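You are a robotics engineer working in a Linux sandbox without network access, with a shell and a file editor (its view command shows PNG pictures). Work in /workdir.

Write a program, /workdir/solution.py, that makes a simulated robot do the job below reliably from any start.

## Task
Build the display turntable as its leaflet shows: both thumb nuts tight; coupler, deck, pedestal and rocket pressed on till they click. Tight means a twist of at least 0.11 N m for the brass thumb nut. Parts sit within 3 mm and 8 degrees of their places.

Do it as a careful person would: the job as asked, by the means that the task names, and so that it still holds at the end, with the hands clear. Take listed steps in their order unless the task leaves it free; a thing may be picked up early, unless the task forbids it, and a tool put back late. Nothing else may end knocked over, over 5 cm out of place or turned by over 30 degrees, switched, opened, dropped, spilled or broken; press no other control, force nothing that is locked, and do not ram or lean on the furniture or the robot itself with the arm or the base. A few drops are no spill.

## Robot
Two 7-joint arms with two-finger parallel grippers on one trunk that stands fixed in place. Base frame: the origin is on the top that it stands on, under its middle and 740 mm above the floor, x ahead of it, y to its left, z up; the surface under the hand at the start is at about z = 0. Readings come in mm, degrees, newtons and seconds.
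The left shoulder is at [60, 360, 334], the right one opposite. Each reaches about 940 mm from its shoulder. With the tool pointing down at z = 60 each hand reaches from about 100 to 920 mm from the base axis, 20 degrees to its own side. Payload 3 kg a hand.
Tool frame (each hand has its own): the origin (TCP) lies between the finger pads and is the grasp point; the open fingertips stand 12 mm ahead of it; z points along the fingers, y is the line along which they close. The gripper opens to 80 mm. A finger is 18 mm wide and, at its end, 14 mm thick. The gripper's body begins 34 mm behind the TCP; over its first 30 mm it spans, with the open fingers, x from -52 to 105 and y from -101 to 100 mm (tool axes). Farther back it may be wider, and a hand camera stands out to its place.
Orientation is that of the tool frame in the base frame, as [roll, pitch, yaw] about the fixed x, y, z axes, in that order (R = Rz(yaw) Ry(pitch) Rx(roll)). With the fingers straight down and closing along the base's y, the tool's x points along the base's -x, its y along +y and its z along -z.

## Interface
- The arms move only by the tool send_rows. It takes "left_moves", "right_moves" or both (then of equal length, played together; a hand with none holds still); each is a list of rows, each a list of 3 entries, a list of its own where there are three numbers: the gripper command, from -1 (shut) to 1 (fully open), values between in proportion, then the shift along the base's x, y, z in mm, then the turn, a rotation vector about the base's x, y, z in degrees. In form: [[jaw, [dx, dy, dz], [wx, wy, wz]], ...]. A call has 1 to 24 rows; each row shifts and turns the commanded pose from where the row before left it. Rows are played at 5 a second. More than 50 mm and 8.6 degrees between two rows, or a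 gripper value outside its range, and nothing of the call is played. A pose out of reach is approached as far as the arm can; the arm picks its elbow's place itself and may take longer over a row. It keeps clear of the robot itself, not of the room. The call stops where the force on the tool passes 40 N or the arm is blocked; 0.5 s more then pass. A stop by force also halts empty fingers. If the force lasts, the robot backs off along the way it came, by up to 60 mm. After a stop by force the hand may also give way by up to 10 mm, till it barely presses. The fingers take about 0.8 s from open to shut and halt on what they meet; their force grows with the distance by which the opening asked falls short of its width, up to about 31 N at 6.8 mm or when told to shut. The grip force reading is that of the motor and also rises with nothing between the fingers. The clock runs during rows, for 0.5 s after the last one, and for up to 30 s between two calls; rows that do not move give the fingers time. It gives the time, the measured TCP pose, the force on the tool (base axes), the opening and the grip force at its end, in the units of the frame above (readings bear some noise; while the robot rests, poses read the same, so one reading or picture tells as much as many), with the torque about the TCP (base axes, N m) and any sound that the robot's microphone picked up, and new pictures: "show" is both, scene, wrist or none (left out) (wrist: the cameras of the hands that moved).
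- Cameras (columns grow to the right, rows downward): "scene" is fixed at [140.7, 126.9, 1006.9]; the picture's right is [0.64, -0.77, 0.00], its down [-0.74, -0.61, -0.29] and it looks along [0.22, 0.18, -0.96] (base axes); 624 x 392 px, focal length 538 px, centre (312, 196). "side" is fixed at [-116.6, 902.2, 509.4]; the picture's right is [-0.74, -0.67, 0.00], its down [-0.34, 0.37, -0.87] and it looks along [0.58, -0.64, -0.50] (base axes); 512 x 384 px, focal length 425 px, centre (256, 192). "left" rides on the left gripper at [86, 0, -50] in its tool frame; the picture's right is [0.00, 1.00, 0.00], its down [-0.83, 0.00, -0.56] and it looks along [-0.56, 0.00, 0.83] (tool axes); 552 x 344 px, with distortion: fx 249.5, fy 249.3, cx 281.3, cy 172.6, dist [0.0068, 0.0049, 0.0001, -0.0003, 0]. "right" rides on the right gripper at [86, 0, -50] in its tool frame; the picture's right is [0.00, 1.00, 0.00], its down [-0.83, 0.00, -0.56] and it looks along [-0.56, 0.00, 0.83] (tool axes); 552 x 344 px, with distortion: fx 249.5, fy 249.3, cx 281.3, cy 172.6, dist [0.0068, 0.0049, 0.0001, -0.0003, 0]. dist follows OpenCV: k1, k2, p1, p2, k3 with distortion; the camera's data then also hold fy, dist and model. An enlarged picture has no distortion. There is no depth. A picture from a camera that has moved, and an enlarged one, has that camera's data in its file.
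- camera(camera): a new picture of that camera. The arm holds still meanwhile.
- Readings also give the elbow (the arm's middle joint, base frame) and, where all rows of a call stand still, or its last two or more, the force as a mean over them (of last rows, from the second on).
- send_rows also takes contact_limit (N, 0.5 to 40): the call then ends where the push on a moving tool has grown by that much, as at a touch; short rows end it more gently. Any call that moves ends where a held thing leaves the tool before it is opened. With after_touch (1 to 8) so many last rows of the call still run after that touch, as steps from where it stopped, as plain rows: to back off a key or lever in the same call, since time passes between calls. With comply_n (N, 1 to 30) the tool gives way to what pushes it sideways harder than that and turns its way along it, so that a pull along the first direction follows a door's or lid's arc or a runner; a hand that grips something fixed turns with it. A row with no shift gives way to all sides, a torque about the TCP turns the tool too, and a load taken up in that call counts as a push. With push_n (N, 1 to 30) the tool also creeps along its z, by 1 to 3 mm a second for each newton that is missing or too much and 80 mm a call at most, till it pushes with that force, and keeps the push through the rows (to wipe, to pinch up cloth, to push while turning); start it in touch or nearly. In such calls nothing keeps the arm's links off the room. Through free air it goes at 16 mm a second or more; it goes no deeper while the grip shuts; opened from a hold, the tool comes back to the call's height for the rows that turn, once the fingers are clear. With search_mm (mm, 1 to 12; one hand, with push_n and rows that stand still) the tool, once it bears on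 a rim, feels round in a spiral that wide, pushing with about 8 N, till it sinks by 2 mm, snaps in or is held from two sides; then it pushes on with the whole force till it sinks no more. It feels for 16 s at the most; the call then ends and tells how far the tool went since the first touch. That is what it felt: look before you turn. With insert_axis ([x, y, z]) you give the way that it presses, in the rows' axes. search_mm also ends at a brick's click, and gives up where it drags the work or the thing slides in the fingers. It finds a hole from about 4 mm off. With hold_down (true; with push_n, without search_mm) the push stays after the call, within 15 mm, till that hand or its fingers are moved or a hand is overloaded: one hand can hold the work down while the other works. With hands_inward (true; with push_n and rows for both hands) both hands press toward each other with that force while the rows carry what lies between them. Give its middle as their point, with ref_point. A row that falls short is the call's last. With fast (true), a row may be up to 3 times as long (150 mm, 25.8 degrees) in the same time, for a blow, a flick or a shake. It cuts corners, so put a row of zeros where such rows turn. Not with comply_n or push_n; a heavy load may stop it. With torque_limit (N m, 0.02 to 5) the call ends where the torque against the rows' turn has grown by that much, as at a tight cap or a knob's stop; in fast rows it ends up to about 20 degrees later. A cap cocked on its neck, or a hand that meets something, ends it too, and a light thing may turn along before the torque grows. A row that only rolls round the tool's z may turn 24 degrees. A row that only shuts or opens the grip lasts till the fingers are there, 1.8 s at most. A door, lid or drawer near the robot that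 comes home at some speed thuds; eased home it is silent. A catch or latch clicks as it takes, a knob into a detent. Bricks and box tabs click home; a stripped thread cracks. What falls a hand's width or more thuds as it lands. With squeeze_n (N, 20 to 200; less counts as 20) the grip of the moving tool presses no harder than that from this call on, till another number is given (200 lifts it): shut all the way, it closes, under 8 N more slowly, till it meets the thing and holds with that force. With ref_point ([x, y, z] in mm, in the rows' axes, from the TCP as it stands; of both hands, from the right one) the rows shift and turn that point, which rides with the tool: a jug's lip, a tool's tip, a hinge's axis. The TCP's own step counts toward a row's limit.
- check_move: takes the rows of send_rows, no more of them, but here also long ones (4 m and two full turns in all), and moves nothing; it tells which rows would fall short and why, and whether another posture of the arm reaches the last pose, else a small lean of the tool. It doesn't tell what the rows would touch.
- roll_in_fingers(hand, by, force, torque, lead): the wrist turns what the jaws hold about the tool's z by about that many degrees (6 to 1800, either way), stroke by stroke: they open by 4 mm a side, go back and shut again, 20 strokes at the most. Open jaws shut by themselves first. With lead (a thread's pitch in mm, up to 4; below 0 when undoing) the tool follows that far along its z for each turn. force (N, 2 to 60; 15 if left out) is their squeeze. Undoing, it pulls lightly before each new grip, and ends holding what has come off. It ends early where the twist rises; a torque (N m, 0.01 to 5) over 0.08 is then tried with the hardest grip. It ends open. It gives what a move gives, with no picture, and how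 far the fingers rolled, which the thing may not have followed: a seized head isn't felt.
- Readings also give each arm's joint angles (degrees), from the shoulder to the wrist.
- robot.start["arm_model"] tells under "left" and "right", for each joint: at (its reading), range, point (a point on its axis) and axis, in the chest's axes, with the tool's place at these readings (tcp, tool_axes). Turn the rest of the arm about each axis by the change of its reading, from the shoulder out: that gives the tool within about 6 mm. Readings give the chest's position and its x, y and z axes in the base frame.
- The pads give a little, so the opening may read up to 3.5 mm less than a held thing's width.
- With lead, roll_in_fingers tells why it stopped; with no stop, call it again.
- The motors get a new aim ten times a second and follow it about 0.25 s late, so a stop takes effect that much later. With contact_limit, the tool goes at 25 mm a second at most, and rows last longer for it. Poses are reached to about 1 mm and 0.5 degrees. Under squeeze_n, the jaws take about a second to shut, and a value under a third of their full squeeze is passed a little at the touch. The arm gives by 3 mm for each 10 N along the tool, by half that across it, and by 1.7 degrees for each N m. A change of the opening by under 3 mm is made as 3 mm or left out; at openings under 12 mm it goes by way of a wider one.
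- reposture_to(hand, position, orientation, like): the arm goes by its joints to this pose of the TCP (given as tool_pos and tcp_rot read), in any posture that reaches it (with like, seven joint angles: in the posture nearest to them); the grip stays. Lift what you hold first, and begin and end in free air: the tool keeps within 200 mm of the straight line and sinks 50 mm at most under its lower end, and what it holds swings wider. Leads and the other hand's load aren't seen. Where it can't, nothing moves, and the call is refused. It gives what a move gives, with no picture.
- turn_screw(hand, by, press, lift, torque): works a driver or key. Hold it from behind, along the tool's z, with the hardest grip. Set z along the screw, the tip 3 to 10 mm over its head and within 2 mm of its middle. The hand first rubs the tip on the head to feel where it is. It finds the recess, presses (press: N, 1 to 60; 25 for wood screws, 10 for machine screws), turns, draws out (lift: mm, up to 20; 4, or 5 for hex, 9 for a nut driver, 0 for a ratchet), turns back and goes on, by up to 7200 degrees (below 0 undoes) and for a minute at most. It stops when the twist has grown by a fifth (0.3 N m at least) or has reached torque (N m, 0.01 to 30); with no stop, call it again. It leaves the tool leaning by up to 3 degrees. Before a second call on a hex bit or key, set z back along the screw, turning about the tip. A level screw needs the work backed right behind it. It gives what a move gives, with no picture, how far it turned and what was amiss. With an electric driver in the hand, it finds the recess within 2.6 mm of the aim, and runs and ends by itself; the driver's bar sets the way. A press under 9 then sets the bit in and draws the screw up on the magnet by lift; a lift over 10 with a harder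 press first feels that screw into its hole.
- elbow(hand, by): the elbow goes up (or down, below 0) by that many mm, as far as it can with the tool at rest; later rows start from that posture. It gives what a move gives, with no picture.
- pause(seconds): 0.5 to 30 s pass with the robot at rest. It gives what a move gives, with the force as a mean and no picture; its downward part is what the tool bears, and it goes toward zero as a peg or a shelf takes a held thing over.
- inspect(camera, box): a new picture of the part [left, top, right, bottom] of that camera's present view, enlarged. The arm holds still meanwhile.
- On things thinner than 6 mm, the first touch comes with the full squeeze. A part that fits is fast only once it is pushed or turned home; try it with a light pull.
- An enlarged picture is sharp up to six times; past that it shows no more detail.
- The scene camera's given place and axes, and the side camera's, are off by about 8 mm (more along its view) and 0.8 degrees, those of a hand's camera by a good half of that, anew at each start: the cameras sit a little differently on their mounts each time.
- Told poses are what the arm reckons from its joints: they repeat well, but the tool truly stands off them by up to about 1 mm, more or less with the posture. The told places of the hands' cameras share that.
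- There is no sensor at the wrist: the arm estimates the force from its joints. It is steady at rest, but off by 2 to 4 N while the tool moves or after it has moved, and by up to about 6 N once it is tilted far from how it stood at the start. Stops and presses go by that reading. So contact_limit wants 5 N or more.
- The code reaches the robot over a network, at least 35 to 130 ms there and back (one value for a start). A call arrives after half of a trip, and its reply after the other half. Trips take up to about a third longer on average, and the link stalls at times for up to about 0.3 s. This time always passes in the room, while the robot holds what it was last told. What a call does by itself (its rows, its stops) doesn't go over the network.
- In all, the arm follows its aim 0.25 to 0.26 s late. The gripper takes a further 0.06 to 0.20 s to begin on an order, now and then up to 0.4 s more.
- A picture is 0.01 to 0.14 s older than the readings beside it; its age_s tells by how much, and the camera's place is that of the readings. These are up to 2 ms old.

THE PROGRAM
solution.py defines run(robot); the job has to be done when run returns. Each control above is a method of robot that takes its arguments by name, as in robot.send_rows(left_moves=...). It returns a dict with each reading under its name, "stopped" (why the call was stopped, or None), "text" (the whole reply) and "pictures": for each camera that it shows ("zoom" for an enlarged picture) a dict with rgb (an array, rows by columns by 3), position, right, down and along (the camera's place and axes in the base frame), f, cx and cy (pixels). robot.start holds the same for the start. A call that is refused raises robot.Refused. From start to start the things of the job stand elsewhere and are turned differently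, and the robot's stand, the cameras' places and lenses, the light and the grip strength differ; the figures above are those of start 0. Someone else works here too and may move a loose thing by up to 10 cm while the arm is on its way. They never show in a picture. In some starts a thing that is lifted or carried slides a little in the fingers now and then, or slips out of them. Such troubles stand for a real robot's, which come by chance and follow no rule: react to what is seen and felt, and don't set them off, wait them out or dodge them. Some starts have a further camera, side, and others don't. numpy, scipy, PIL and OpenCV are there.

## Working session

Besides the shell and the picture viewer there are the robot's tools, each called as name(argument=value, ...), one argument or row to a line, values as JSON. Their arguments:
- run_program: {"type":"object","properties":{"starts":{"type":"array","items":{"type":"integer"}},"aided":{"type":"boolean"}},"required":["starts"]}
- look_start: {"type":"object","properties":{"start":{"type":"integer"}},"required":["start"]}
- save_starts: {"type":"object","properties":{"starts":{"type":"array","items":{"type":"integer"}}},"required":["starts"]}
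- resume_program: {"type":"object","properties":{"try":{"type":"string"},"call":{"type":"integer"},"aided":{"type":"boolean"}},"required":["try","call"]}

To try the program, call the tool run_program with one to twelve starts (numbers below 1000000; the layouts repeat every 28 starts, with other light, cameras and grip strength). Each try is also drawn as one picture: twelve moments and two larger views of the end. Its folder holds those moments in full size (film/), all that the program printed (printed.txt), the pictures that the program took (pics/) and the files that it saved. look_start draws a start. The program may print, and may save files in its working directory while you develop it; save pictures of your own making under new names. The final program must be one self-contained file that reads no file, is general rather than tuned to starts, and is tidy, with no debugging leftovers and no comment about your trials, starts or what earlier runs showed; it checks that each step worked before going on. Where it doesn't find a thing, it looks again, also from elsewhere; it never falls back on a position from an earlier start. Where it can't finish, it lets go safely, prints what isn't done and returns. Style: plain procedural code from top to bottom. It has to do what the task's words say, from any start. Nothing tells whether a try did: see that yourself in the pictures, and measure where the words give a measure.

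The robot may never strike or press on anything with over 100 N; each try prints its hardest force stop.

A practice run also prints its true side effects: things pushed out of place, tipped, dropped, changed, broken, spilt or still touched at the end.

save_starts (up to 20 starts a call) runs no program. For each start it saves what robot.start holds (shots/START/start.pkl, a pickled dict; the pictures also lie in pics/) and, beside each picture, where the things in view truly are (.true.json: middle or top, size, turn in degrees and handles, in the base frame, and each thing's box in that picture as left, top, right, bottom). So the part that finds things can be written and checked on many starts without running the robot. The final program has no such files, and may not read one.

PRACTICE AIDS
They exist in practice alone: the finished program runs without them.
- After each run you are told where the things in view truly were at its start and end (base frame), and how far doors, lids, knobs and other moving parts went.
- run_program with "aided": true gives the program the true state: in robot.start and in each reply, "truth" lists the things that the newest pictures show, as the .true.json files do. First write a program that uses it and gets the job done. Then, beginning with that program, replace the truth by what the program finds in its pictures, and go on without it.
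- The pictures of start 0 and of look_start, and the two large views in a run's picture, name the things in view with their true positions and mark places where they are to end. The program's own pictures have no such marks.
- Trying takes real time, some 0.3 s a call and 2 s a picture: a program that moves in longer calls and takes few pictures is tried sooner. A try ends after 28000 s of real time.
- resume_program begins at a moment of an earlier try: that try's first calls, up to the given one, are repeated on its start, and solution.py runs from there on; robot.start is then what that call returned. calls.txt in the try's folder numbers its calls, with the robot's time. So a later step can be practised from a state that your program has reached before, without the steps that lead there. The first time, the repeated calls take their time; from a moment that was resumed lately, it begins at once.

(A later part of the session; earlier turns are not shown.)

```bash
cd /workdir && cat ik.py && cat kin.py && cat explib.py && cat xl.py && cat mkx.sh sl.sh
```

```text
import numpy as np
from scipy.spatial.transform import Rotation as Rot
SH={'left':np.array([60.,360,334]),'right':np.array([60.,-360,334])}
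SIGN={'left':np.array([-1,1,-1,1,-1,1,-1.]),'right':np.ones(7)}
RANGE=np.array([[-164,164],[-99,99],[-164,164],[6,174],[-164,164],[-33,179],[-209,119.]])
def unit(v): return v/np.linalg.norm(v,axis=-1,keepdims=True)
def dot(a,b): return (a*b).sum(-1)
def ang(a,b,axis): return np.degrees(np.arctan2(dot(np.cross(a,b),axis),dot(a,b)))
def postures(hand,p,R,step=4):
    """all joint solutions; returns q (n,7) and link points"""
    q7=np.repeat(np.arange(RANGE[6,0]+1,RANGE[6,1],step),4); n=len(q7)
    br=np.tile([1,1,-1,-1],n//4)[:,None]; fl=np.tile([1,-1,1,-1],n//4)
    t=np.radians(q7*SIGN[hand][6])[:,None]; x,y,z=R.T
    u=np.cos(t)*x-np.sin(t)*y; a6=np.cross(z,u)
    W=p-207*z+88*u; S=SH[hand]; v=W-S; d=np.linalg.norm(v,axis=1)[:,None]; v=v/d
    A,B=np.hypot(316,82.5),np.hypot(384,82.5)
    with np.errstate(invalid='ignore'):
        gw=np.arccos((B*B+d*d-A*A)/(2*B*d)); gf=gw+np.arctan2(82.5,384)
        c=dot(v,a6)[:,None]; e1=unit(a6-c*v); e2=np.cross(v,e1)
        ca=-np.cos(gf)*c/(np.sin(gf)*np.sqrt(1-c*c)); w=ca*e1+br*np.sqrt(1-ca*ca)*e2
        f=np.cos(gf)*v+np.sin(gf)*w; a4=np.cross(v,w)
        gs=np.arccos((A*A+d*d-B*B)/(2*A*d))+np.arctan2(82.5,316)
        up=np.cos(gs)*v-np.sin(gs)*w
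        E=S+316*up+82.5*np.cross(a4,up)
        q2=fl*np.degrees(np.arccos(up[:,2])); q1=np.arctan2(fl*up[:,1],fl*up[:,0])
    a2=np.stack([-np.sin(q1),np.cos(q1),0*q1],1)
    q=np.stack([np.degrees(q1),q2,ang(a2,a4,up),ang(up,f,a4)%360,ang(a4,a6,f),(ang(f,z,a6)+90)%360-90,q7*SIGN[hand][6]],1)*SIGN[hand]
    ok=np.all((q>RANGE[:,0])&(q<RANGE[:,1]),1)
    return q[ok],dict(W=W[ok],E=E[ok],f=f[ok],up=up[ok],a6=a6[ok],a4=a4[ok],a2=a2[ok],u=u[ok])
def down(yaw,pitch=0):
    return Rot.from_euler('z',yaw,degrees=True).as_matrix()@np.diag([-1.,1,-1])@Rot.from_euler('y',pitch,degrees=True).as_matrix()
if __name__=='__main__':
    from kin import *
    np.set_printoptions(precision=0,suppress=True,linewidth=200)
    for h in ('left','right'):
        p=np.array([400,100,60.]);R=down(30,10)
        q,L=postures(h,p,R,20)
        for a in q[::3]:
            f=fk(a,d['arm_model'][h]); print(h,a,f[0]-p,abs(f[1]-R).max().round(3))
    for r in (140,170,200,230,260):
        q,L=postures('left',np.array([60+r,360,70.]),down(180),10)
        print('r',r)
        for a,W in zip(q,L['W']):
            if a[1]>-60 and abs(a[2])<100: print('  ',a,W-SH['left'])
import numpy as np,pickle
from scipy.spatial.transform import Rotation as Rot
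d=pickle.load(open('shots/0/start.pkl','rb'))
M=d['arm_model']['left']; CH=np.array(d['chest position'])
def rot(a,t):
    K=np.array([[0,-a[2],a[1]],[a[2],0,-a[0]],[-a[1],a[0],0]]); return np.eye(3)+np.sin(t)*K+(1-np.cos(t))*K@K
def fk(q,M=M):
    R=np.eye(3); t=CH.copy(); P=[];A=[]
    for i in range(7):
        a=np.array(M['axis'][i]); a/=np.linalg.norm(a); p=np.array(M['point'][i])
        P.append(R@p+t); A.append(R@a)
        r=rot(a,np.radians(q[i]-M['at'][i])); t=t+R@(p-r@p); R=R@r
    return R@M['tcp']+t, R@np.array(M['tool_axes']).T, np.array(P),np.array(A)
if __name__=='__main__':
    np.set_printoptions(precision=3,suppress=True)
    print(fk([0]*7)); print(fk([0]*7,d['arm_model']['right']))
    print(fk([-33.5, -98.8, 78.6, 173.9, 79.7, 100.0, -27.7])[:3])
    print(fk([-62.0, -17.5, 44.4, 161.1, -12.9, 36.0, 111.2])[:2])
import numpy as np, cv2, pickle
from scipy.spatial.transform import Rotation as Rot
S={}
def note(r):
    for k,v in r.items():
        if k!='pictures': S[k]=v
    return r
def pose(h):
    return np.array(S[h+'_tool_pos'],float), Rot.from_euler('xyz',S[h+'_tcp_rot'],degrees=True).as_matrix()
def down(yaw,pitch=0):
    # tool x toward -x at yaw 0; pitch>0 leans the fingers toward the camera side
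    return Rot.from_euler('z',yaw,degrees=True).as_matrix()@np.diag([-1.,1,-1])@Rot.from_euler('y',pitch,degrees=True).as_matrix()
JAW={'left':1,'right':1}
def move(robot,h,p,R=None,jaw=None,step=45,**kw):
    p0,R0=pose(h)
    if R is None: R=R0
    if jaw is not None: JAW[h]=jaw
    d=np.array(p,float)-p0; w=Rot.from_matrix(R@R0.T).as_rotvec(degrees=True)
    n=int(max(1,np.ceil(np.linalg.norm(d)/step),np.ceil(np.linalg.norm(w)/8.4)))
    rows=[[JAW[h],(d/n).tolist(),(w/n).tolist()]]*n
    for i in range(0,n,24):
        r=note(robot.send_rows(**{h+'_moves':rows[i:i+24]},**kw))
        if r['stopped']: print('STOP',r['stopped']); break
    return r
def save(name,pic):
    cv2.imwrite(name+'.png',pic['rgb'][:,:,::-1]); pickle.dump(pic,open(name+'.pkl','wb'))
def proj(pic,P):
    d=np.asarray(P,float)-pic['position']; z=d@pic['along']
    return np.stack([pic['cx']+pic['f']*(d@pic['right'])/z,pic['cy']+pic['f']*(d@pic['down'])/z],-1)
def zoom_at(robot,cam,pic,P,size):
    u=proj(pic,P); z=(np.asarray(P)-pic['position'])@pic['along']
    hh=size/2*pic['f']/z; hw=hh*1.6
    H,W=pic['rgb'].shape[:2]
    box=[int(max(0,u[0]-hw)),int(max(0,u[1]-hh)),int(min(W,u[0]+hw)),int(min(H,u[1]+hh))]
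    return robot.inspect(camera=cam,box=box)['pictures']['zoom']
CAMP=np.array([86.,0,-50]); CAMA=np.array([-0.56,0,0.83]); CAMA/=np.linalg.norm(CAMA)
def lookpose(P,dist,yaw,pitch=0):
    R=down(yaw,pitch)
    return np.asarray(P,float)-R@(CAMP+dist*CAMA),R
LOG=open('log.txt','w')
def log(*a): print(*a,file=LOG,flush=True)
np.set_printoptions(precision=2,suppress=True,linewidth=200)
def rpy(R): return Rot.from_matrix(R).as_euler('xyz',degrees=True).tolist()
def goto(robot,h,p,R):
    p=np.asarray(p,float); q,L=postures(h,p,R,2)
    if len(q)==0: return None
    marg=np.minimum(q-RANGE[:,0],RANGE[:,1]-q).min(1)
    c=abs(q[:,2])+abs(q[:,4])+0.3*abs(q-S[h+'_joint angles']).sum(1)+30*np.maximum(0,6-marg)
    a=q[np.argmin(c)]
    try: return note(robot.reposture_to(hand=h,position=p.tolist(),orientation=rpy(R),like=a.tolist()))
    except robot.Refused as e: log('refused',p,a,e); return None
def rec(robot,h,L,name,P=None,size=None,box=None,**kw):
    p=robot.camera(camera=h)['pictures'][h] if P is not None else None
    z=zoom_at(robot,h,p,P,size) if P is not None else robot.inspect(camera=h,box=box)['pictures']['zoom']
    z=dict(z); z['read']=dict(S); z['read'].pop('text',0); z['read'].pop('truth',0); z['hand']=h; z['name']=name; z.update(kw); L.append(z)
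M0=frame((86.2,0,-50.2),(-26.8,-26.8,87.09))
FIX={'left':frame((0,0.84,-1.24))@frame((7.04,-0.31,8.13),(0.14,-0.14,0.57)),'right':frame((0,0.84,-1.24))@frame((-1.51,-3.26,-0.52),(-0.07,-0.02,0.02))}
def vec(T): return np.r_[T[:3,3],Rotation.from_matrix(T[:3,:3]).as_rotvec(degrees=True)]
def toolT(h):
    T=np.eye(4); T[:3,3],T[:3,:3]=pose(h); return T
def look(robot,h,P,size):
    cam=toolT(h)@M0@FIX[h]; c=moved(inv(cam),P); u=c[:2]/c[2]*249.5+[281.3,172.6]; hh=max(29,size/2*249.5/c[2]); hw=hh*1.6
    u=np.clip(u,[hw,hh],[552-hw,344-hh]) if hh<172 else np.array([276,172.])
    b=[int(max(0,u[0]-hw)),int(max(0,u[1]-hh)),int(min(552,u[0]+hw)),int(min(344,u[1]+hh))]
    v=mkview(robot.inspect(camera=h,box=b)['pictures']['zoom'],FIX[h]); v['tool']=v['told']@inv(M0); return v
NP=[0]
def shot(name,v,items,screens=()):
    NP[0]+=1; cv2.imwrite('%02d_%s.png'%(NP[0],name),draw(v,items,1,screens))
def st(h='left',r=None):
    return f"{np.array(S[h+'_tool_pos'])} {S[h+'_tcp_rot']} F{S[h+'_ft_force']} M{S[h+'_moment']} w{S[h+'_opening']} g{S[h+'_grip_force']} t{S['time']}"+(' | '+extra(r) if r else '')
def extra(r): return '; '.join(l for l in r['text'].split('\n') if not l.startswith(('left','right','chest','time')) or 'hand' in l[:12])+(' STOP '+str(r['stopped']) if r['stopped'] else '')
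def rows(robot,h,ds,jaw=None,**kw):
    if jaw is not None: JAW[h]=jaw
    return note(robot.send_rows(**{h+'_moves':[[JAW[h],list(map(float,d[:3])),list(map(float,d[3:])) or [0,0,0]] for d in ds]},**kw))
def locate(robot,h,name,T,size,yaw,dist=170,mid=(0,0,10),sig=(5,5,0.3,0,0,5)):
    q,R=lookpose(moved(T,mid),dist,yaw); goto(robot,h,q,R) or move(robot,h,q,R); note(robot.pause(seconds=0.5))
    v=look(robot,h,moved(T,mid),size); T,sc=fit([v],MOD[name],T,np.array(sig),[3,2,1.2,0.7,0.4,0.3],screens=[(fingers(S[h+'_opening']),v['tool'])])
    log('locate',name,vec(T),round(sc,2)); shot(name,v,[(MOD[name],T)]); return T,v
def inhand(robot,h,name,G,size,mid=(0,0,10),sig=(2,0.3,2,1,5,1)):
    v=look(robot,h,moved(toolT(h)@G,mid),size); scr=[(fingers(S[h+'_opening']),v['tool'])]
    T,sc=fit([v],MOD[name],v['tool']@G,np.array(sig),[2.5,1.5,1,0.6,0.4,0.3],v['tool'][:3,:3],inv(G)[:3,3],scr)
    G2=inv(v['tool'])@T; log('inhand',name,'change',vec(G2@inv(G)),round(sc,2)); shot('in_'+name,v,[(MOD[name],T)],scr); return G2
def shift_to(robot,h,v,T,**kw):
    U=toolT(h); d=T[:3,3]-v['tool'][:3,3]; R=T[:3,:3]@v['tool'][:3,:3].T
    return move(robot,h,U[:3,3]+d,R@U[:3,:3],**kw)
def grab(robot,h,name,T,v,at,yaw,width,squeeze=200,pitch=0):
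    W=np.eye(4); W[:3,:3]=down(yaw,pitch); W[:3,3]=moved(T,at); off=toolT(h)[:3,3]-v['tool'][:3,3]
    r=goto(robot,h,W[:3,3]+off+[0,0,90],W[:3,:3]); log('above',st(h,r),S[h+'_joint angles'])
    move(robot,h,W[:3,3]+off+[0,0,40],W[:3,:3],jaw=min(1,(width+12)/40-1)); r=move(robot,h,W[:3,3]+off,W[:3,:3],step=15,contact_limit=10); log('at',st(h,r))
    r=rows(robot,h,[[0,0,0]],jaw=-1,squeeze_n=squeeze); r=rows(robot,h,[[0,0,0]]*2); log('grab',st(h,r))
    r=move(robot,h,pose(h)[0]+[0,0,10],step=5); log('lift',st(h,r))
    r=move(robot,h,pose(h)[0]+[0,0,100],step=20); log('lift',st(h,r)); return inv(W)@T
def truthT(T,name,k=0):
    t=[t for t in T if t['name'].endswith(name)][k]; c=t['centre']; U=frame((c[0]+1,c[1]-0.6,0),(0,0,t['yaw']))
    return U@frame((-11,0,0)) if name=='motor' else U
def carry(robot,h,name,G,PL,goal,hover,size=50,mid=(0,0,10),sig=(2,0.3,2,1,5,1)):
    W=frame((0,0,hover+45))@PL@goal@inv(G); move(robot,h,np.r_[pose(h)[0][:2],max(W[2,3]+20,pose(h)[0][2])]); goto(robot,h,W[:3,3],W[:3,:3]); note(robot.pause(seconds=0.5))
    G=inhand(robot,h,name,G,size,mid,sig)
    v=look(robot,h,moved(PL,(0,0,35)),190); scr=[(fingers(S[h+'_opening']),v['tool']),(MOD[name],v['tool']@G)]
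    PL,sc=fit([v],MOD['plinth'],PL,np.array([5,5,1,0.1,0.1,3]),[3,2,1,0.6,0.4],screens=scr); log('plinth',vec(PL),round(sc,2)); shot('pl',v,[(MOD['plinth'],PL)],scr)
    r=shift_to(robot,h,v,frame((0,0,hover))@PL@goal@inv(G),step=15)
    v=look(robot,h,moved(PL@goal,(0,0,hover)),size); log('hover err',vec(inv(frame((0,0,hover))@PL@goal)@v['tool']@G),st(h,r)); shot('hover',v,[(MOD['plinth'],PL),(MOD[name],v['tool']@G)])
    return G,PL,v
def show(robot,h,name,size=70):
    cam=np.array([141.4,127.5,1019.8]); p=np.array([380,0,620.]); z=unit(cam-p)
    for a in range(0,360,45):
        x=unit(np.cross(z,[np.cos(np.radians(a)),np.sin(np.radians(a)),0])); R=np.c_[x,np.cross(z,x),z]
        p0,R0=pose(h); move(robot,h,np.r_[p0[:2],250])
        if goto(robot,h,p,R): break
    pic=robot.camera(camera='scene')['pictures']['scene']
    save('under_'+name,zoom_at(robot,'scene',pic,p+15*z,size+90))
    goto(robot,h,np.array([330,50,250.]),down(60))
def plinth_guess(): return frame((291.4,119.1,0),(0,0,-89.9))
#!/bin/bash
(cat explib.py; sed '/^if __name__/,$d' ik.py; cat vcore.py models.py xl.py; cat $1) > solution.py
cat runs/$1*/log.txt | grep -v -E '^(left_|right_|chest|time|above|lift|right j)' | sed 's/the commanded pose now lies on the row.s line, as far along as the tool got//g; s/STOP stopped.*asked;//; s/the force on the tool changed by as much as was asked/CONTACT/' | cut -c1-${2:-400}; tail -1 runs/$1*/calls.txt
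```

```bash
cd /workdir && cat summ.py && python3 summ.py | head -150; cat mont.py; ls shots/0 shots/0/pics; cat shots/0/pics/*scene.true.json | head -80
```

```text
import json,pickle,glob,numpy as np
for s in range(28):
    d=pickle.load(open(f'shots/{s}/start.pkl','rb'))
    th={}
    for f in sorted(glob.glob(f'shots/{s}/pics/*.true.json')):
        for t in json.load(open(f))['things']:
            th[(t['name'],tuple(t['centre']))]=t
    print('---',s,[c for c in ('scene','side','left','right') if c in d['pictures']], 'L',d['left_tool_pos'],'R',d['right_tool_pos'],'cam',d['pictures']['scene']['position'], d['chest position'])
    print('   ', '; '.join(f"{k[0].split()[-1]} {int(k[1][0])},{int(k[1][1])},{int(k[1][2])} y{int(t.get('yaw',999))}"+(f" t{t['tilt']}" if t.get('tilt') else '') for k,t in sorted(th.items())))
--- 0 ['scene', 'side', 'left', 'right'] L [437.1, 509.9, 321.3] R [556.9, 84.1, 325.1] cam [ 140.7  126.9 1006.9] [-0.1, 0.1, 334.1]
    nut 338,487,7 y136; nut 448,423,7 y-144; coupler 150,502,13 y68; rocket 523,-1,13 y60 t95; spacer 469,551,10 y31; spacer 475,484,10 y-8; rack 390,475,7 y-90; post 450,336,21 y97; post 462,281,21 y-166; post 493,404,21 y-63; post 517,515,21 y80; deck 353,38,10 y-80; pedestal 473,229,21 y-166; plinth 332,261,28 y-92; motor 295,414,18 y-90; leaflet 634,270,133 y-90
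--- 1 ['scene', 'side', 'left', 'right'] L [456.6, 492.4, 335.0] R [577.3, 11.2, 266.0] cam [ 323.3   35.7 1033.7] [-0.1, 0.1, 334.1]
    nut 129,459,7 y-44; nut 444,594,7 y-151; coupler 297,649,13 y22; rocket 469,92,15 y92 t102; spacer 182,264,10 y-3; spacer 492,605,10 y16; post 172,583,21 y-20; post 211,479,21 y44; post 420,490,21 y-11; post 496,426,21 y149; deck 286,149,10 y-82; pedestal 581,152,21 y-65; plinth 346,360,28 y-87; motor 301,520,18 y-101; plug 482,-118,6 y0 t90; lead 461,-22,3 y999
--- 2 ['scene', 'side', 'left', 'right'] L [452.1, 522.5, 337.0] R [557.1, 53.5, 344.3] cam [ 305.7  131.3 1004.9] [-0.2, -0.0, 334.1]
    nut 390,449,7 y155; nut 447,426,7 y21; coupler 104,487,13 y44; rocket 429,73,13 y-124 t95; spacer 411,365,10 y105; spacer 425,541,10 y5; rack 340,525,7 y-90; post 301,595,21 y-88; post 410,321,21 y1; post 463,302,21 y-25; post 469,560,21 y65; deck 206,89,10 y-93; pedestal 422,221,21 y-93; plinth 279,314,28 y-95; motor 245,464,18 y-90; leaflet 584,320,133 y-90
--- 3 ['scene', 'side', 'left', 'right'] L [349.2, 527.8, 282.9] R [614.2, 13.6, 328.8] cam [ 1.1200e+02 -2.0000e-01  1.0473e+03] [0.0, -0.1, 333.9]
    nut 468,237,7 y47; nut 472,283,7 y111; coupler 259,559,13 y87; rocket 541,-22,15 y139 t102; spacer 265,475,10 y-80; spacer 401,384,10 y135; rack 390,475,7 y-90; post 197,283,21 y-55; post 461,337,21 y26; post 486,420,21 y65; post 525,529,21 y131; deck 225,57,10 y-80; pedestal 462,82,21 y107; plinth 339,262,28 y-92; motor 185,444,18 y-135; leaflet 634,270,133 y-90
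--- 4 ['scene', 'side', 'left', 'right'] L [367.3, 562.6, 293.4] R [637.2, 19.5, 351.9] cam [ 450.1  222.8 1039.8] [0.0, 0.0, 334.0]
    nut 444,538,7 y-148; nut 490,406,7 y-48; coupler 122,503,13 y86; rocket 452,96,15 y-167 t102; spacer 263,504,10 y160; spacer 493,262,10 y-115; rack 390,475,7 y-90; post 326,509,21 y-53; post 442,493,21 y-65; post 504,316,21 y143; post 518,524,21 y-74; deck 260,44,10 y104; pedestal 475,190,21 y-64; plinth 314,257,28 y-96; motor 281,426,18 y-93; leaflet 634,270,133 y-90
--- 5 ['scene', 'side', 'left', 'right'] L [417.4, 445.4, 355.2] R [485.1, 2.1, 290.5] cam [  90.6  120.9 1003.7] [0.1, -0.0, 334.0]
    nut 293,397,7 y43; nut 412,172,7 y41; coupler 200,377,13 y-140; rocket 357,-62,15 y-93 t102; spacer 216,264,10 y44; spacer 395,403,10 y50; rack 340,325,7 y-90; post 271,274,21 y3; post 387,286,21 y141; post 430,299,21 y45; post 438,113,21 y-11; deck 165,-98,10 y-70; pedestal 427,7,21 y90; plinth 290,120,28 y-90; motor 130,144,18 y114; leaflet 584,120,133 y-90
--- 6 ['scene', 'side', 'left', 'right'] L [438.4, 508.6, 320.4] R [485.1, 1.4, 327.1] cam [ 50.9 923.7 677.8] [0.1, -0.1, 333.9]
    nut 392,270,7 y13; nut 397,318,7 y133; coupler 205,431,13 y-98; rocket 484,-155,15 y-149 t102; spacer 145,206,10 y-98; spacer 430,140,10 y41; rack 340,325,7 y-90; post 329,-35,21 y41; post 384,376,21 y-111; post 478,412,21 y-146; post 550,388,21 y-60; deck 201,-98,10 y-10; pedestal 122,49,21 y-26; plinth 300,118,28 y-92; motor 231,279,18 y-88; leaflet 584,120,133 y-90
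--- 7 ['scene', 'side', 'left', 'right'] L [478.6, 470.7, 302.2] R [616.2, -14.5, 293.0] cam [ 50.6 176.7 964.7] [-0.1, -0.2, 334.1]
    nut 427,-30,7 y-96; nut 439,179,7 y12; coupler 212,365,13 y-50; rocket 407,-156,15 y95 t102; spacer 418,269,10 y96; spacer 440,327,10 y126; rack 340,325,7 y-90; post 386,410,21 y-13; post 389,294,21 y-90; post 407,102,21 y-153; post 451,113,21 y23; deck 267,-112,10 y-101; pedestal 429,41,21 y-141; plinth 290,120,28 y-90; motor 245,264,18 y-90; leaflet 584,120,133 y-90
--- 8 ['scene', 'side', 'left', 'right'] L [490.8, 457.6, 274.3] R [630.7, -41.9, 246.4] cam [152.2  26.2 958.8] [-0.0, 0.1, 334.0]
    nut 360,294,7 y-68; nut 487,371,7 y-151; coupler 297,447,13 y-81; rocket 480,65,15 y156 t102; spacer 437,220,10 y47; spacer 468,305,10 y-141; rack 390,375,7 y-90; post 169,402,21 y82; post 460,269,21 y-141; post 483,201,21 y43; post 556,443,21 y-93; deck 243,-46,10 y-10; pedestal 401,-80,21 y-78; plinth 314,158,28 y-87; motor 289,333,18 y-98; leaflet 634,170,133 y-90
--- 9 ['scene', 'side', 'left', 'right'] L [68.2, 779.8, 319.1] R [527.5, 100.7, 267.5] cam [ 393.6 1122.9  748.9] [-0.0, 0.0, 334.0]
    nut 154,550,7 y176; nut 255,679,7 y-40; coupler 92,657,13 y159; rocket 422,139,13 y109 t95; spacer 420,556,10 y71; spacer 461,632,10 y-26; post 119,483,21 y-92; post 314,280,21 y46; post 449,506,21 y138; post 525,662,21 y172; deck 161,201,10 y-106; pedestal 356,212,21 y81; plinth 290,420,28 y-90; motor 252,587,18 y-89; plug 432,-68,6 y0 t90; lead 411,28,3 y999
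--- 10 ['scene', 'side', 'left', 'right'] L [424.6, 500.6, 284.0] R [554.3, 81.1, 352.6] cam [  95.6  178.2 1035.3] [-0.1, 0.0, 333.9]
    nut 190,161,7 y-111; nut 518,429,7 y119; coupler 183,453,13 y-167; rocket 592,-126,15 y169 t102; spacer 462,457,10 y-115; spacer 470,285,18 y-57; rack 477,338,7 y-113; post 309,304,21 y-133; post 351,378,21 y-117; post 401,388,21 y-105; post 490,111,21 y81; deck 267,-50,10 y19; pedestal 477,221,21 y1; plinth 340,170,28 y-90; motor 185,286,18 y157; leaflet 634,170,133 y-90
--- 11 ['scene', 'side', 'left', 'right'] L [451.9, 496.8, 336.1] R [529.1, 28.3, 259.9] cam [ 61.1 183.4 981.1] [0.1, -0.1, 334.0]
    nut 398,314,9 y81 t90; nut 550,446,7 y136; coupler 212,387,13 y-136; rocket 483,-83,44 y-30; spacer 290,332,10 y-142; spacer 509,385,10 y73; post 292,292,21 y45; post 458,374,21 y-173; post 501,326,21 y-85; post 607,368,21 y-178; deck 317,-47,10 y-84; pedestal 459,117,21 y58; plinth 264,164,28 y-178; motor 434,228,18 y142; leaflet 630,115,133 y-91; lead 461,-222,3 y999
--- 12 ['scene', 'side', 'left', 'right'] L [68.4, 779.5, 272.5] R [505.4, 92.8, 324.4] cam [ 484.1  586.3 1071.3] [-0.1, -0.2, 334.0]
    nut 461,384,7 y1; nut 481,466,7 y-27; coupler 306,745,13 y61; rocket 532,186,15 y-151 t102; spacer 409,315,10 y-86; spacer 525,708,10 y163; post 97,703,21 y-18; post 172,554,21 y-17; post 201,687,21 y137; post 490,558,21 y16; deck 226,254,10 y-19; pedestal 478,297,21 y-83; plinth 333,473,28 y-85; motor 325,623,18 y0; plug 482,-18,6 y0 t90; lead 461,78,3 y999
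--- 13 ['scene', 'side', 'left', 'right'] L [391.7, 474.4, 296.5] R [483.8, 35.4, 263.9] cam [-191.4 -265.3  825.3] [0.0, -0.1, 333.9]
    nut 503,237,7 y-53; nut 503,300,7 y-172; coupler 189,464,13 y-153; rocket 470,-105,15 y39 t102; spacer 267,413,10 y-109; spacer 431,293,10 y-140; rack 390,375,7 y-90; post 208,234,21 y71; post 233,299,21 y-21; post 472,366,21 y95; post 477,125,21 y-60; deck 289,-38,10 y-97; pedestal 483,33,21 y-88; plinth 340,170,28 y-90; motor 313,324,18 y-84; leaflet 634,170,133 y-90
--- 14 ['scene', 'side', 'left', 'right'] L [456.9, 470.8, 317.0] R [556.7, -0.3, 304.4] cam [ 30.3 664.1 862.6] [0.0, -0.1, 333.9]
    nut 330,316,9 y90 t90; nut 455,200,7 y62; coupler 242,372,13 y-1; rocket 429,-129,15 y114 t102; spacer 415,74,10 y-175; spacer 456,299,10 y152; rack 355,334,7 y-89; post 131,216,21 y61; post 323,244,21 y-25; post 396,299,21 y-171; post 426,137,21 y-16; deck 257,-76,10 y-175; pedestal 407,-30,21 y-70; plinth 292,118,28 y-88; motor 240,276,18 y-96; leaflet 582,120,133 y-90
--- 15 ['scene', 'side', 'left', 'right'] L [538.0, 407.8, 268.4] R [558.3, -33.0, 304.0] cam [ 153.7   76.1 1040. ] [-0.1, -0.0, 334.0]
    nut 159,265,7 y116; nut 404,304,7 y-115; coupler 193,364,13 y-9; rocket 415,-141,15 y55 t102; spacer 358,23,10 y-157; spacer 444,146,10 y-66; rack 340,325,7 y-90; post 374,128,21 y-74; post 398,229,21 y-55; post 439,42,21 y8; post 458,372,21 y40; deck 248,-108,10 y-76; pedestal 539,-141,21 y-77; plinth 232,112,28 y5; motor 259,265,18 y-93; leaflet 578,126,133 y-90
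--- 16 ['scene', 'side', 'left', 'right'] L [447.2, 500.6, 310.6] R [530.5, 65.9, 272.7] cam [  24.7   84.5 1015.3] [-0.1, -0.1, 333.9]
    nut 476,342,7 y-31; nut 484,410,7 y145; coupler 174,472,13 y-71; rocket 538,-132,15 y77 t102; spacer 321,296,10 y36; spacer 545,436,10 y-68; rack 390,375,7 y-90; post 434,314,21 y67; post 434,389,21 y-86; post 471,131,21 y53; post 480,446,21 y-174; deck 284,-60,10 y-99; pedestal 482,204,21 y-53; plinth 340,170,28 y-90; motor 233,350,18 y116; leaflet 631,176,133 y-91
--- 17 ['scene', 'side', 'left', 'right'] L [327.5, 442.3, 336.6] R [558.7, 25.6, 341.4] cam [ 571.2  491.  1453.6] [-0.0, 0.0, 334.0]
    nut 135,688,7 y-48; nut 464,428,7 y-38; coupler 246,744,13 y-170; rocket 493,195,15 y-99 t102; spacer 501,456,10 y-138; spacer 572,732,10 y-17; post 400,577,21 y59; post 458,725,21 y6; post 464,555,21 y-8; post 489,498,21 y-154; deck 302,257,10 y-96; pedestal 437,288,21 y-77; plinth 312,452,28 y-89; motor 286,633,18 y-106; plug 482,-18,6 y0 t90; lead 461,78,3 y999
--- 18 ['scene', 'side', 'left', 'right'] L [356.0, 552.1, 273.7] R [602.6, 30.2, 320.6] cam [ 12.7 -63.2 980. ] [-0.1, -0.0, 334.0]
    nut 158,128,7 y132; nut 414,90,7 y-18; coupler 216,395,13 y-137; rocket 424,-115,15 y107 t102; spacer 453,103,10 y111; spacer 508,382,10 y21; rack 340,325,7 y-90; post 157,196,21 y-61; post 297,380,21 y-65; post 390,254,21 y-45; post 450,191,21 y-77; deck 187,-104,10 y-81; pedestal 147,49,21 y11; plinth 290,120,28 y-90; motor 198,273,18 y86; leaflet 584,120,133 y-90
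--- 19 ['scene', 'side', 'left', 'right'] L [365.4, 433.7, 317.8] R [484.2, 33.7, 289.3] cam [ 553.4  490.8 1021.7] [0.2, 0.0, 333.8]
    lead 373,-22,3 y999; nut 192,298,7 y1; nut 455,263,7 y1; coupler 154,631,13 y65; rocket 537,68,15 y64 t102; spacer 429,623,10 y-153; spacer 475,322,10 y98; post 249,570,21 y35; post 433,566,21 y31; post 484,479,21 y-143; post 489,378,21 y-19; deck 272,175,10 y-86; pedestal 431,188,21 y62; plinth 340,370,28 y-90; motor 184,484,18 y-102; lead 461,-22,3 y999
--- 20 ['scene', 'side', 'left', 'right'] L [328.7, 488.7, 291.0] R [535.5, 105.5, 253.3] cam [ 35.1 221.4 946.5] [0.2, 0.1, 333.9]
    nut 383,295,9 y-175 t90; nut 451,315,7 y4; coupler 193,361,13 y119; rocket 406,-69,15 y81 t102; spacer 465,397,10 y-137; spacer 489,348,10 y45; rack 390,375,7 y-90; post 437,357,21 y-120; post 483,441,21 y41; post 491,118,21 y119; post 561,428,21 y-45; deck 196,-49,10 y0; pedestal 461,225,21 y-172; plinth 320,164,28 y-94; motor 297,346,18 y-90; leaflet 634,170,133 y-90
--- 21 ['scene', 'side', 'left', 'right'] L [426.7, 542.2, 302.1] R [555.7, 63.0, 347.7] cam [156.8 231.  980.2] [0.0, -0.0, 333.7]
    nut 233,336,7 y-17; nut 469,192,7 y-34; coupler 180,424,13 y-113; rocket 426,-22,15 y-52 t102; spacer 313,379,10 y169; spacer 389,46,10 y-134; rack 390,375,7 y-90; post 375,290,21 y164; post 444,441,21 y-137; post 471,308,21 y106; post 481,352,21 y70; deck 238,-31,10 y95; pedestal 478,70,21 y-64; plinth 340,170,28 y-90; motor 309,319,18 y-89; leaflet 634,170,133 y-90
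--- 22 ['scene', 'side', 'left', 'right'] L [406.2, 505.8, 283.6] R [694.4, -360.3, 283.1] cam [  85.6  106.  1124.2] [0.2, 0.1, 333.9]
    nut 477,328,7 y-48; nut 491,140,7 y-98; coupler 479,463,13 y-93; rocket 429,-14,15 y99 t102; spacer 342,332,10 y-166; spacer 501,212,10 y-48; rack 390,375,7 y-90; post 160,313,21 y178; post 454,369,21 y165; post 457,235,21 y3; post 497,248,21 y141; deck 155,-8,10 y86; pedestal 285,-101,21 y23; plinth 339,192,28 y-88; motor 304,415,18 y15; chart 634,-520,133 y-90
--- 23 ['scene', 'side', 'left', 'right'] L [441.7, 536.7, 324.4] R [611.0, 40.9, 352.5] cam [ 52.8 -35.3 986.7] [0.1, -0.1, 334.0]
    nut 182,236,7 y-150; nut 486,376,7 y98; coupler 309,428,13 y161; rocket 477,106,15 y47 t102; spacer 438,313,10 y0; spacer 478,343,10 y4; rack 390,375,7 y-90; post 214,388,21 y-110; post 466,-54,21 y112; post 472,262,21 y-44; post 498,201,21 y86; deck 283,-62,10 y-101; pedestal 456,-127,21 y-91; plinth 340,170,28 y-90; motor 282,317,18 y-97; leaflet 634,170,133 y-90
--- 24 ['scene', 'side', 'left', 'right'] L [438.5, 494.3, 335.4] R [668.7, 2.5, 297.8] cam [125.4 809.7 794.5] [-0.1, 0.0, 333.9]
    nut 161,229,7 y61; nut 460,317,7 y101; coupler 285,464,13 y54; rocket 522,-142,15 y100 t102; spacer 495,144,10 y132; spacer 513,375,10 y-24; rack 390,375,7 y-90; post 418,51,21 y23; post 468,253,21 y103; post 487,188,21 y37; post 510,241,21 y-100; deck 245,-43,10 y88; pedestal 379,-51,21 y-24; plinth 340,170,28 y-90; motor 251,347,18 y-112; leaflet 634,170,133 y-90
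--- 25 ['scene', 'side', 'left', 'right'] L [347.8, 535.2, 309.7] R [575.9, 58.8, 288.5] cam [ 434.3  615.3 1062.5] [-0.0, 0.1, 333.9]
    nut 438,623,7 y126; nut 485,356,7 y-53; coupler 156,715,13 y92; rocket 457,207,44 y-77; spacer 207,603,10 y58; spacer 491,647,10 y144; post 125,620,21 y33; post 467,463,21 y15; post 477,733,21 y37; post 487,580,21 y163; deck 307,240,10 y-93; pedestal 547,162,21 y-66; plinth 344,468,28 y-91; motor 319,616,18 y-92; plug 482,-18,6 y0 t90; lead 461,78,3 y999
--- 26 ['scene', 'side', 'left', 'right'] L [455.2, 432.9, 336.5] R [485.3, -0.8, 257.9] cam [ 141.4  127.5 1019.8] [0.1, 0.3, 334.0]
    nut 364,1,7 y-84; nut 426,332,7 y-22; coupler 229,405,13 y-153; rocket 419,-149,15 y-7 t102; spacer 385,270,10 y-149; spacer 426,386,10 y93; rack 340,325,7 y-90; post 378,379,21 y-93; post 411,74,21 y-83; post 422,168,21 y-78; post 445,37,21 y-68; deck 211,-76,10 y93; pedestal 391,-66,21 y81; plinth 290,120,28 y-90; motor 204,287,18 y-74; leaflet 584,120,133 y-90
--- 27 ['scene', 'side', 'left', 'right'] L [369.5, 560.8, 258.9] R [485.1, 12.4, 335.5] cam [  31.7   -9.5 1009.3] [-0.1, -0.2, 333.9]
    nut 273,331,7 y-161; nut 436,214,7 y-41; coupler 223,417,13 y62; rocket 434,148,15 y21 t102; spacer 292,239,10 y47; spacer 418,20,10 y82; rack 340,325,7 y-90; post 289,285,21 y73; post 386,254,21 y131; post 411,86,21 y170; post 420,354,21 y-14; deck 273,-104,10 y-72; pedestal 440,-39,21 y48; plinth 290,120,28 y-90; motor 193,274,18 y-102; leaflet 584,120,133 y-90
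import cv2,sys,numpy as np,glob
def mont(files,out,cols=3,flip=False,scale=1,label=True):
    ims=[]
    for f in files:
        im=cv2.imread(f) if isinstance(f,str) else f
        if flip: im=im[::-1,::-1].copy()
        if scale!=1: im=cv2.resize(im,None,fx=scale,fy=scale,interpolation=cv2.INTER_CUBIC if scale>1 else cv2.INTER_AREA)
        if label and isinstance(f,str): cv2.putText(im,f.split('/')[-1][:-4],(3,14),0,0.45,(0,0,255),1)
        ims.append(im)
    H=max(i.shape[0] for i in ims); W=max(i.shape[1] for i in ims)
    rows=(len(ims)+cols-1)//cols
    M=np.zeros((rows*H,cols*W,3),np.uint8)
    for k,im in enumerate(ims): M[k//cols*H:k//cols*H+im.shape[0],k%cols*W:k%cols*W+im.shape[1]]=im
    cv2.imwrite(out,M)
if __name__=='__main__':
    a=sys.argv[1:]; flip='-f' in a; a=[x for x in a if x!='-f']
    sc=1
    if '-s' in a: i=a.index('-s'); sc=float(a[i+1]); a=a[:i]+a[i+2:]
    mont(a[2:],a[0],int(a[1]),flip,sc)
shots/0:
pics
start.pkl

shots/0/pics:
000_left.json
000_left.png
000_left.true.json
000_right.json
000_right.png
000_right.true.json
000_scene.json
000_scene.png
000_scene.true.json
000_side.json
000_side.png
000_side.true.json
{"time_s": 0.0, "things": [{"name": "square turntable plinth", "centre": [332.0, 261.0, 28.0], "size": [180.0, 180.0, 56.0], "yaw": -92.0, "tilt": 0, "foot_top_z": [0.0, 57.0], "box": [258, 163, 393, 296]}, {"name": "teal gear motor", "centre": [295.0, 414.0, 18.0], "size": [72.0, 74.0, 36.0], "yaw": -90.0, "tilt": 0, "foot_top_z": [0.0, 36.0], "box": [232, 173, 268, 208]}, {"name": "nylon spacer", "centre": [469.0, 551.0, 10.0], "size": [12.0, 12.0, 20.0], "yaw": 31.0, "tilt": 0, "foot_top_z": [0.0, 20.0], "box": [254, 85, 261, 95]}, {"name": "nylon spacer", "centre": [475.0, 484.0, 10.0], "size": [12.0, 12.0, 20.0], "yaw": -8.0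, "tilt": 0, "foot_top_z": [0.0, 20.0], "box": [281, 102, 288, 112]}, {"name": "roller post", "centre": [450.0, 336.0, 21.0], "size": [20.0, 14.0, 41.0], "yaw": 97.0, "tilt": 0, "foot_top_z": [0.0, 41.0], "box": [327, 151, 340, 166]}, {"name": "roller post", "centre": [493.0, 404.0, 21.0], "size": [20.0, 14.0, 41.0], "yaw": -63.0, "tilt": 0, "foot_top_z": [0.0, 41.0], "box": [315, 114, 326, 130]}, {"name": "roller post", "centre": [517.0, 515.0, 21.0], "size": [20.0, 14.0, 41.0], "yaw": 80.0, "tilt": 0, "foot_top_z": [0.0, 41.0], "box": [280, 74, 292, 91]}, {"name": "roller post", "centre": [462.0, 281.0, 21.0], "size": [20.0, 14.0, 41.0], "yaw": -166.0, "tilt": 0, "foot_top_z": [0.0, 41.0], "box": [353, 164, 365, 179]}, {"name": "brass thumb nut", "centre": [448.0, 423.0, 7.0], "size": [18.0, 18.0, 13.0], "yaw": -144.0, "tilt": 0, "foot_top_z": [0.0, 13.0], "box": [294, 129, 304, 139]}, {"name": "brass thumb nut", "centre": [338.0, 487.0, 7.0], "size": [18.0, 18.0, 13.0], "yaw": 136.0, "tilt": 0, "foot_top_z": [0.0, 13.0], "box": [234, 150, 243, 160]}, {"name": "cross coupler", "centre": [150.0, 502.0, 13.0], "size": [77.0, 77.0, 26.0], "yaw": 68.0, "tilt": 0, "foot_top_z": [0.0, 26.0], "box": [147, 203, 185, 239]}, {"name": "round card deck", "centre": [353.0, 38.0, 10.0], "size": [160.0, 160.0, 20.0], "yaw": -80.0, "tilt": 0, "foot_top_z": [0.0, 20.0], "box": [382, 253, 470, 341]}, {"name": "round pedestal", "centre": [473.0, 229.0, 21.0], "size": [44.0, 44.0, 41.0], "yaw": -166.0, "tilt": 0, "foot_top_z": [0.0, 41.0], "box": [372, 171, 396, 196]}, {"name": "model rocket", "centre": [523.0, -1.0, 13.0], "size": [46.0, 46.0, 87.0], "yaw": 60.0, "tilt": 95, "foot_top_z": [-23.0, 49.0], "box": [471, 228, 517, 257]}, {"name": "turntable leaflet", "centre": [634.0, 270.0,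 133.0], "size": [420.0, 193.0, 265.0], "yaw": -90.0, "tilt": 0, "foot_top_z": [0.0, 265.0], "box": [306, 0, 507, 213]}, {"name": "pin rack", "centre": [390.0, 475.0, 7.0], "size": [122.0, 28.0, 14.0], "yaw": -90.0, "tilt": 0, "foot_top_z": [0.0, 14.0], "box": [233, 118, 288, 164]}]}
```

View /workdir/start0/pics/000_scene.png

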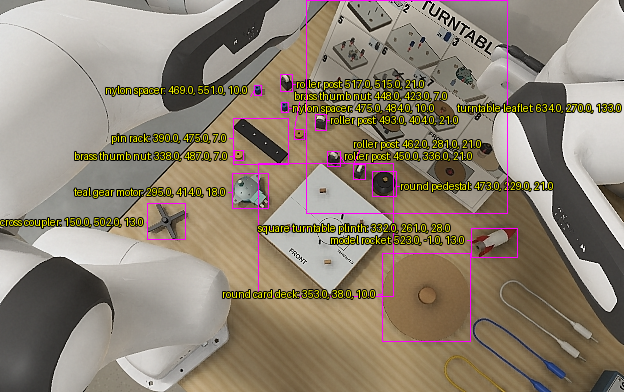

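View /workdir/start0/pics/000_side.png

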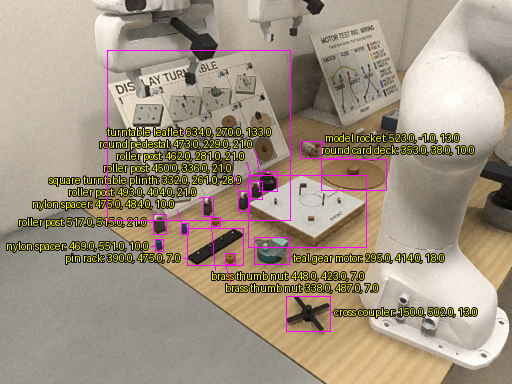

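```bash
cd /workdir && cat t1.py t2.py t3.py; ls runs; grep -h -i -E "another posture|small lean|would fall|fall short" runs/*/printed.txt runs/*/log.txt 2>/dev/null | cut -c1-400 | sort | uniq -c | sort -rn | head -20
```

```text
from shapefit import *; import pickle; from mont import mont
def plinth(top,half,sx,sy,sr,st,pr,pl,pw,ph,ch,sc):
    S=[box((-half,half),(-half,half),(top-0.3,top))]
    S+=[lathe([(sr,top),(sr,st-sc),(sr-sc,st)],(sx,y),16) for y in (-sy,sy)]
    S+=[moved(frame(turn=(0,0,a)),np.r_[box((pr-pw,pr+pw),(-pl,pl),(top,top+ph-ch)),box((pr-pw+ch,pr+pw-ch),(-pl+ch,pl-ch),(top+ph,))]) for a in (45,135,225,315)]
    return model(S,step=1.5)
D=dict(top=25,half=89.3,sx=14.5,sy=30,sr=2,st=56.5,pr=66,pl=6,pw=3,ph=10,ch=0.8,sc=0.7)
obs=[];poses=[]
for k,(s,c) in enumerate(((5,(290,120,0)),(10,(340,170,0)),(26,(290,120,0)))):
    L=pickle.load(open(f'runs/009_start{s}/L.pkl','rb'))
    for h,hand in enumerate(('left','right')):
        poses.append(frame(c,(0,0,-90)))
        obs+=[(mkview(p),2*k+h,2*k+h,None) for p in L if p['name']=='plinth' and p['hand']==hand]
fixes=[np.eye(4)]*6
D,poses,fixes=shapefit(plinth,D,[],obs,poses,[[0,1,5]]*6,fixes,[24,16,12,8,8])
D,poses,fixes=shapefit(plinth,D,[k for k in D if k not in('top',)],obs,poses,[[0,1,5]]*6,fixes,[8,6,6,4,4,3,3,2,2])
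for p,f in zip(poses,fixes): print(vec(p),vec(f))
m=plinth(**D)
for o in obs[:20]:
    d,p,f=shapefit(plinth,D,[],[(o[0],0,0,None)],[poses[o[1]]],[[0,1,2,5]],[fixes[o[2]]],[3,2],False,False); print(vec(p[0])-vec(poses[o[1]]))
mont([draw(obs[i][0],[(m,poses[obs[i][1]])],1.5) for i in (1,15)],'v/a.png',2,True)
pickle.dump(fixes,open('fix009.pkl','wb'))
from shapefit import *; import pickle; from mont import mont
fixes=pickle.load(open('fix009.pkl','rb'))
def toolT(p):
    h=p['hand']; T=np.eye(4); T[:3,:3]=Rotation.from_euler('xyz',p['read'][h+'_tcp_rot'],degrees=True).as_matrix(); T[:3,3]=p['read'][h+'_tool_pos']; return T
def finger(fx,yb,yo,z0,z1,yi):
    # marks on the camera-facing side of one finger, y measured from its pad
    n=np.array([1.,0,0])
    return model([],[(np.array([[fx,s*yi,z1],[fx,s*yb,z1],[fx,s*yb,z0],[fx,s*yi,z0]]),n) for s in (1,)],0.4)
def finger2(s,fx,yb,yo,z0,z1,yi):
    n=np.array([1.,0,0]); M=[]
    for a,b in (([fx,s*3,z1],[fx,s*yb,z1]),([fx,s*yb,z1-1],[fx,s*yb,z0+1]),([fx,s*yo,z1-2],[fx,s*yo,z0+2]),([fx,s*(yb+1),z0],[fx,s*(yo-1),z0])):
        M.append((np.array([a,b],float),n))
    return model([],M,0.4)
D=dict(fx=8.75,yb=8.6,yo=13.5,z0=-7,z1=10,yi=0)
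ims=[]
for k,s in enumerate((5,10,26)):
    L=pickle.load(open(f'runs/009_start{s}/L.pkl','rb'))
    for h,hand in enumerate(('left','right')):
        P=[p for p in L if p['hand']==hand]
        Ms=np.array([vec(inv(toolT(p))@mkview(p)['told']) for p in P]); print(s,hand,Ms.mean(0),Ms.std(0))
        M0=frame(Ms.mean(0)[:3],Ms.mean(0)[3:]); M=frame((0,0,-1.5))@M0@fixes[2*k+h]
        F=[p for p in P if p['name']=='finger']; print([p['read'][hand+'_opening'] for p in F])
        for j,p in enumerate(F):
            v=mkview(p); v['cam']=M; sg=-1 if j%2==0 else 1
            if j in (0,3): ims.append(draw(v,[(finger2(sg,**D),frame((0,sg*p['read'][hand+'_opening']/2,0)))],0.75))
mont(ims,'v/a.png',4,True)
from shapefit import *; import pickle
def toolT(p):
    h=p['hand']; T=np.eye(4); T[:3,:3]=Rotation.from_euler('xyz',p['read'][h+'_tcp_rot'],degrees=True).as_matrix(); T[:3,3]=p['read'][h+'_tool_pos']; return T
M0=frame((86.2,0,-50.2),(-26.8,-26.8,87.09))
for s in (5,26):
    L=pickle.load(open(f'runs/009_start{s}/L.pkl','rb'))
    for p in L:
        if p['hand']=='right' and s==26: continue
        U=mkview(p)['told']@inv(M0); T=toolT(p)
        print(s,p['hand'][0],T[:3,3],U[:3,3],U[:3,3]-T[:3,3],Rotation.from_matrix(U[:3,:3]@T[:3,:3].T).as_rotvec(degrees=True))
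003_start5
004_start0
005_start0
006_start0
007_start0
008_start0
009_start10
009_start26
009_start5
010_start26
011_start26
012_start26
013_start26
014_start26
015_start26
016_start26
017_start26
018_start26
019_start26
020_start26
021_start26
022_start26
023_start26
024_start26
025_start26
026_start26
027_start26
028_start26
      1 {'stopped': None, 'text': "left hand would fall short: row 1 (row 1: the arm would meet the robot's body; short by 310.0 mm and 64.0 degrees; no clear posture reaches the last pose from here)", 'left hand would fall short': "row 1 (row 1: the arm would meet the robot's body; short by 310.0 mm and 64.0 degrees; no clear posture reaches the last pose from here)", 'truth': [{'name': 'square turntable
      1 left hand would fall short: row 1 (row 1: the arm would meet the robot's body; short by 311.0 mm and 0.0 degrees; no clear posture reaches the last pose from here)
      1 left hand would fall short: row 1 (row 1: the arm would meet the robot's body; short by 276.0 mm and 0.0 degrees; no clear posture reaches the last pose from here; it does with the tool turned by [-11.0, 11.0, 0.0] degrees about the base axes)
      1 left hand would fall short: row 1 (row 1: the arm would meet the robot's body; short by 153.0 mm and 47.0 degrees; no clear posture reaches the last pose from here; it does with the tool turned by [0.0, 30.0, 0.0] degrees about the base axes)
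      1      [[1, [0, 0, -70], [0, 0, 0]]] left hand would fall short: row 1 (row 1: the arm would meet the robot's body; short by 41.0 mm and 0.0 degrees; no clear posture reaches the last pose from here; it does with the tool turned by [-11.
      1      [[1, [0, 0, -120], [0, 0, 0]]] left hand would fall short: row 1 (row 1: the arm would meet the robot's body; short by 90.0 mm and 0.0 degrees; no clear posture reaches the last pose from here; it does with the tool turned by [-11.
      1      [[1, [0, 0, -120], [0, 0, 0]]] left hand would fall short: row 1 (row 1: the arm would meet the robot's body; short by 19.0 mm and 0.0 degrees; another posture of the arm reaches the last pose)
      1      [[1, [0, 0, -120], [0, 0, 0]]] left hand would fall short: row 1 (row 1: joint 1 at its end (1 is at the shoulder); short by 29.0 mm and 0.0 degrees; another posture of the arm reaches the last pose)
      1      [[1, [0, 0, -120], [0, 0, 0]]] left hand would fall short: row 1 (row 1: joint 1 at its end (1 is at the shoulder); short by 19.0 mm and 0.0 degrees; another posture of the arm reaches the last pose)
```

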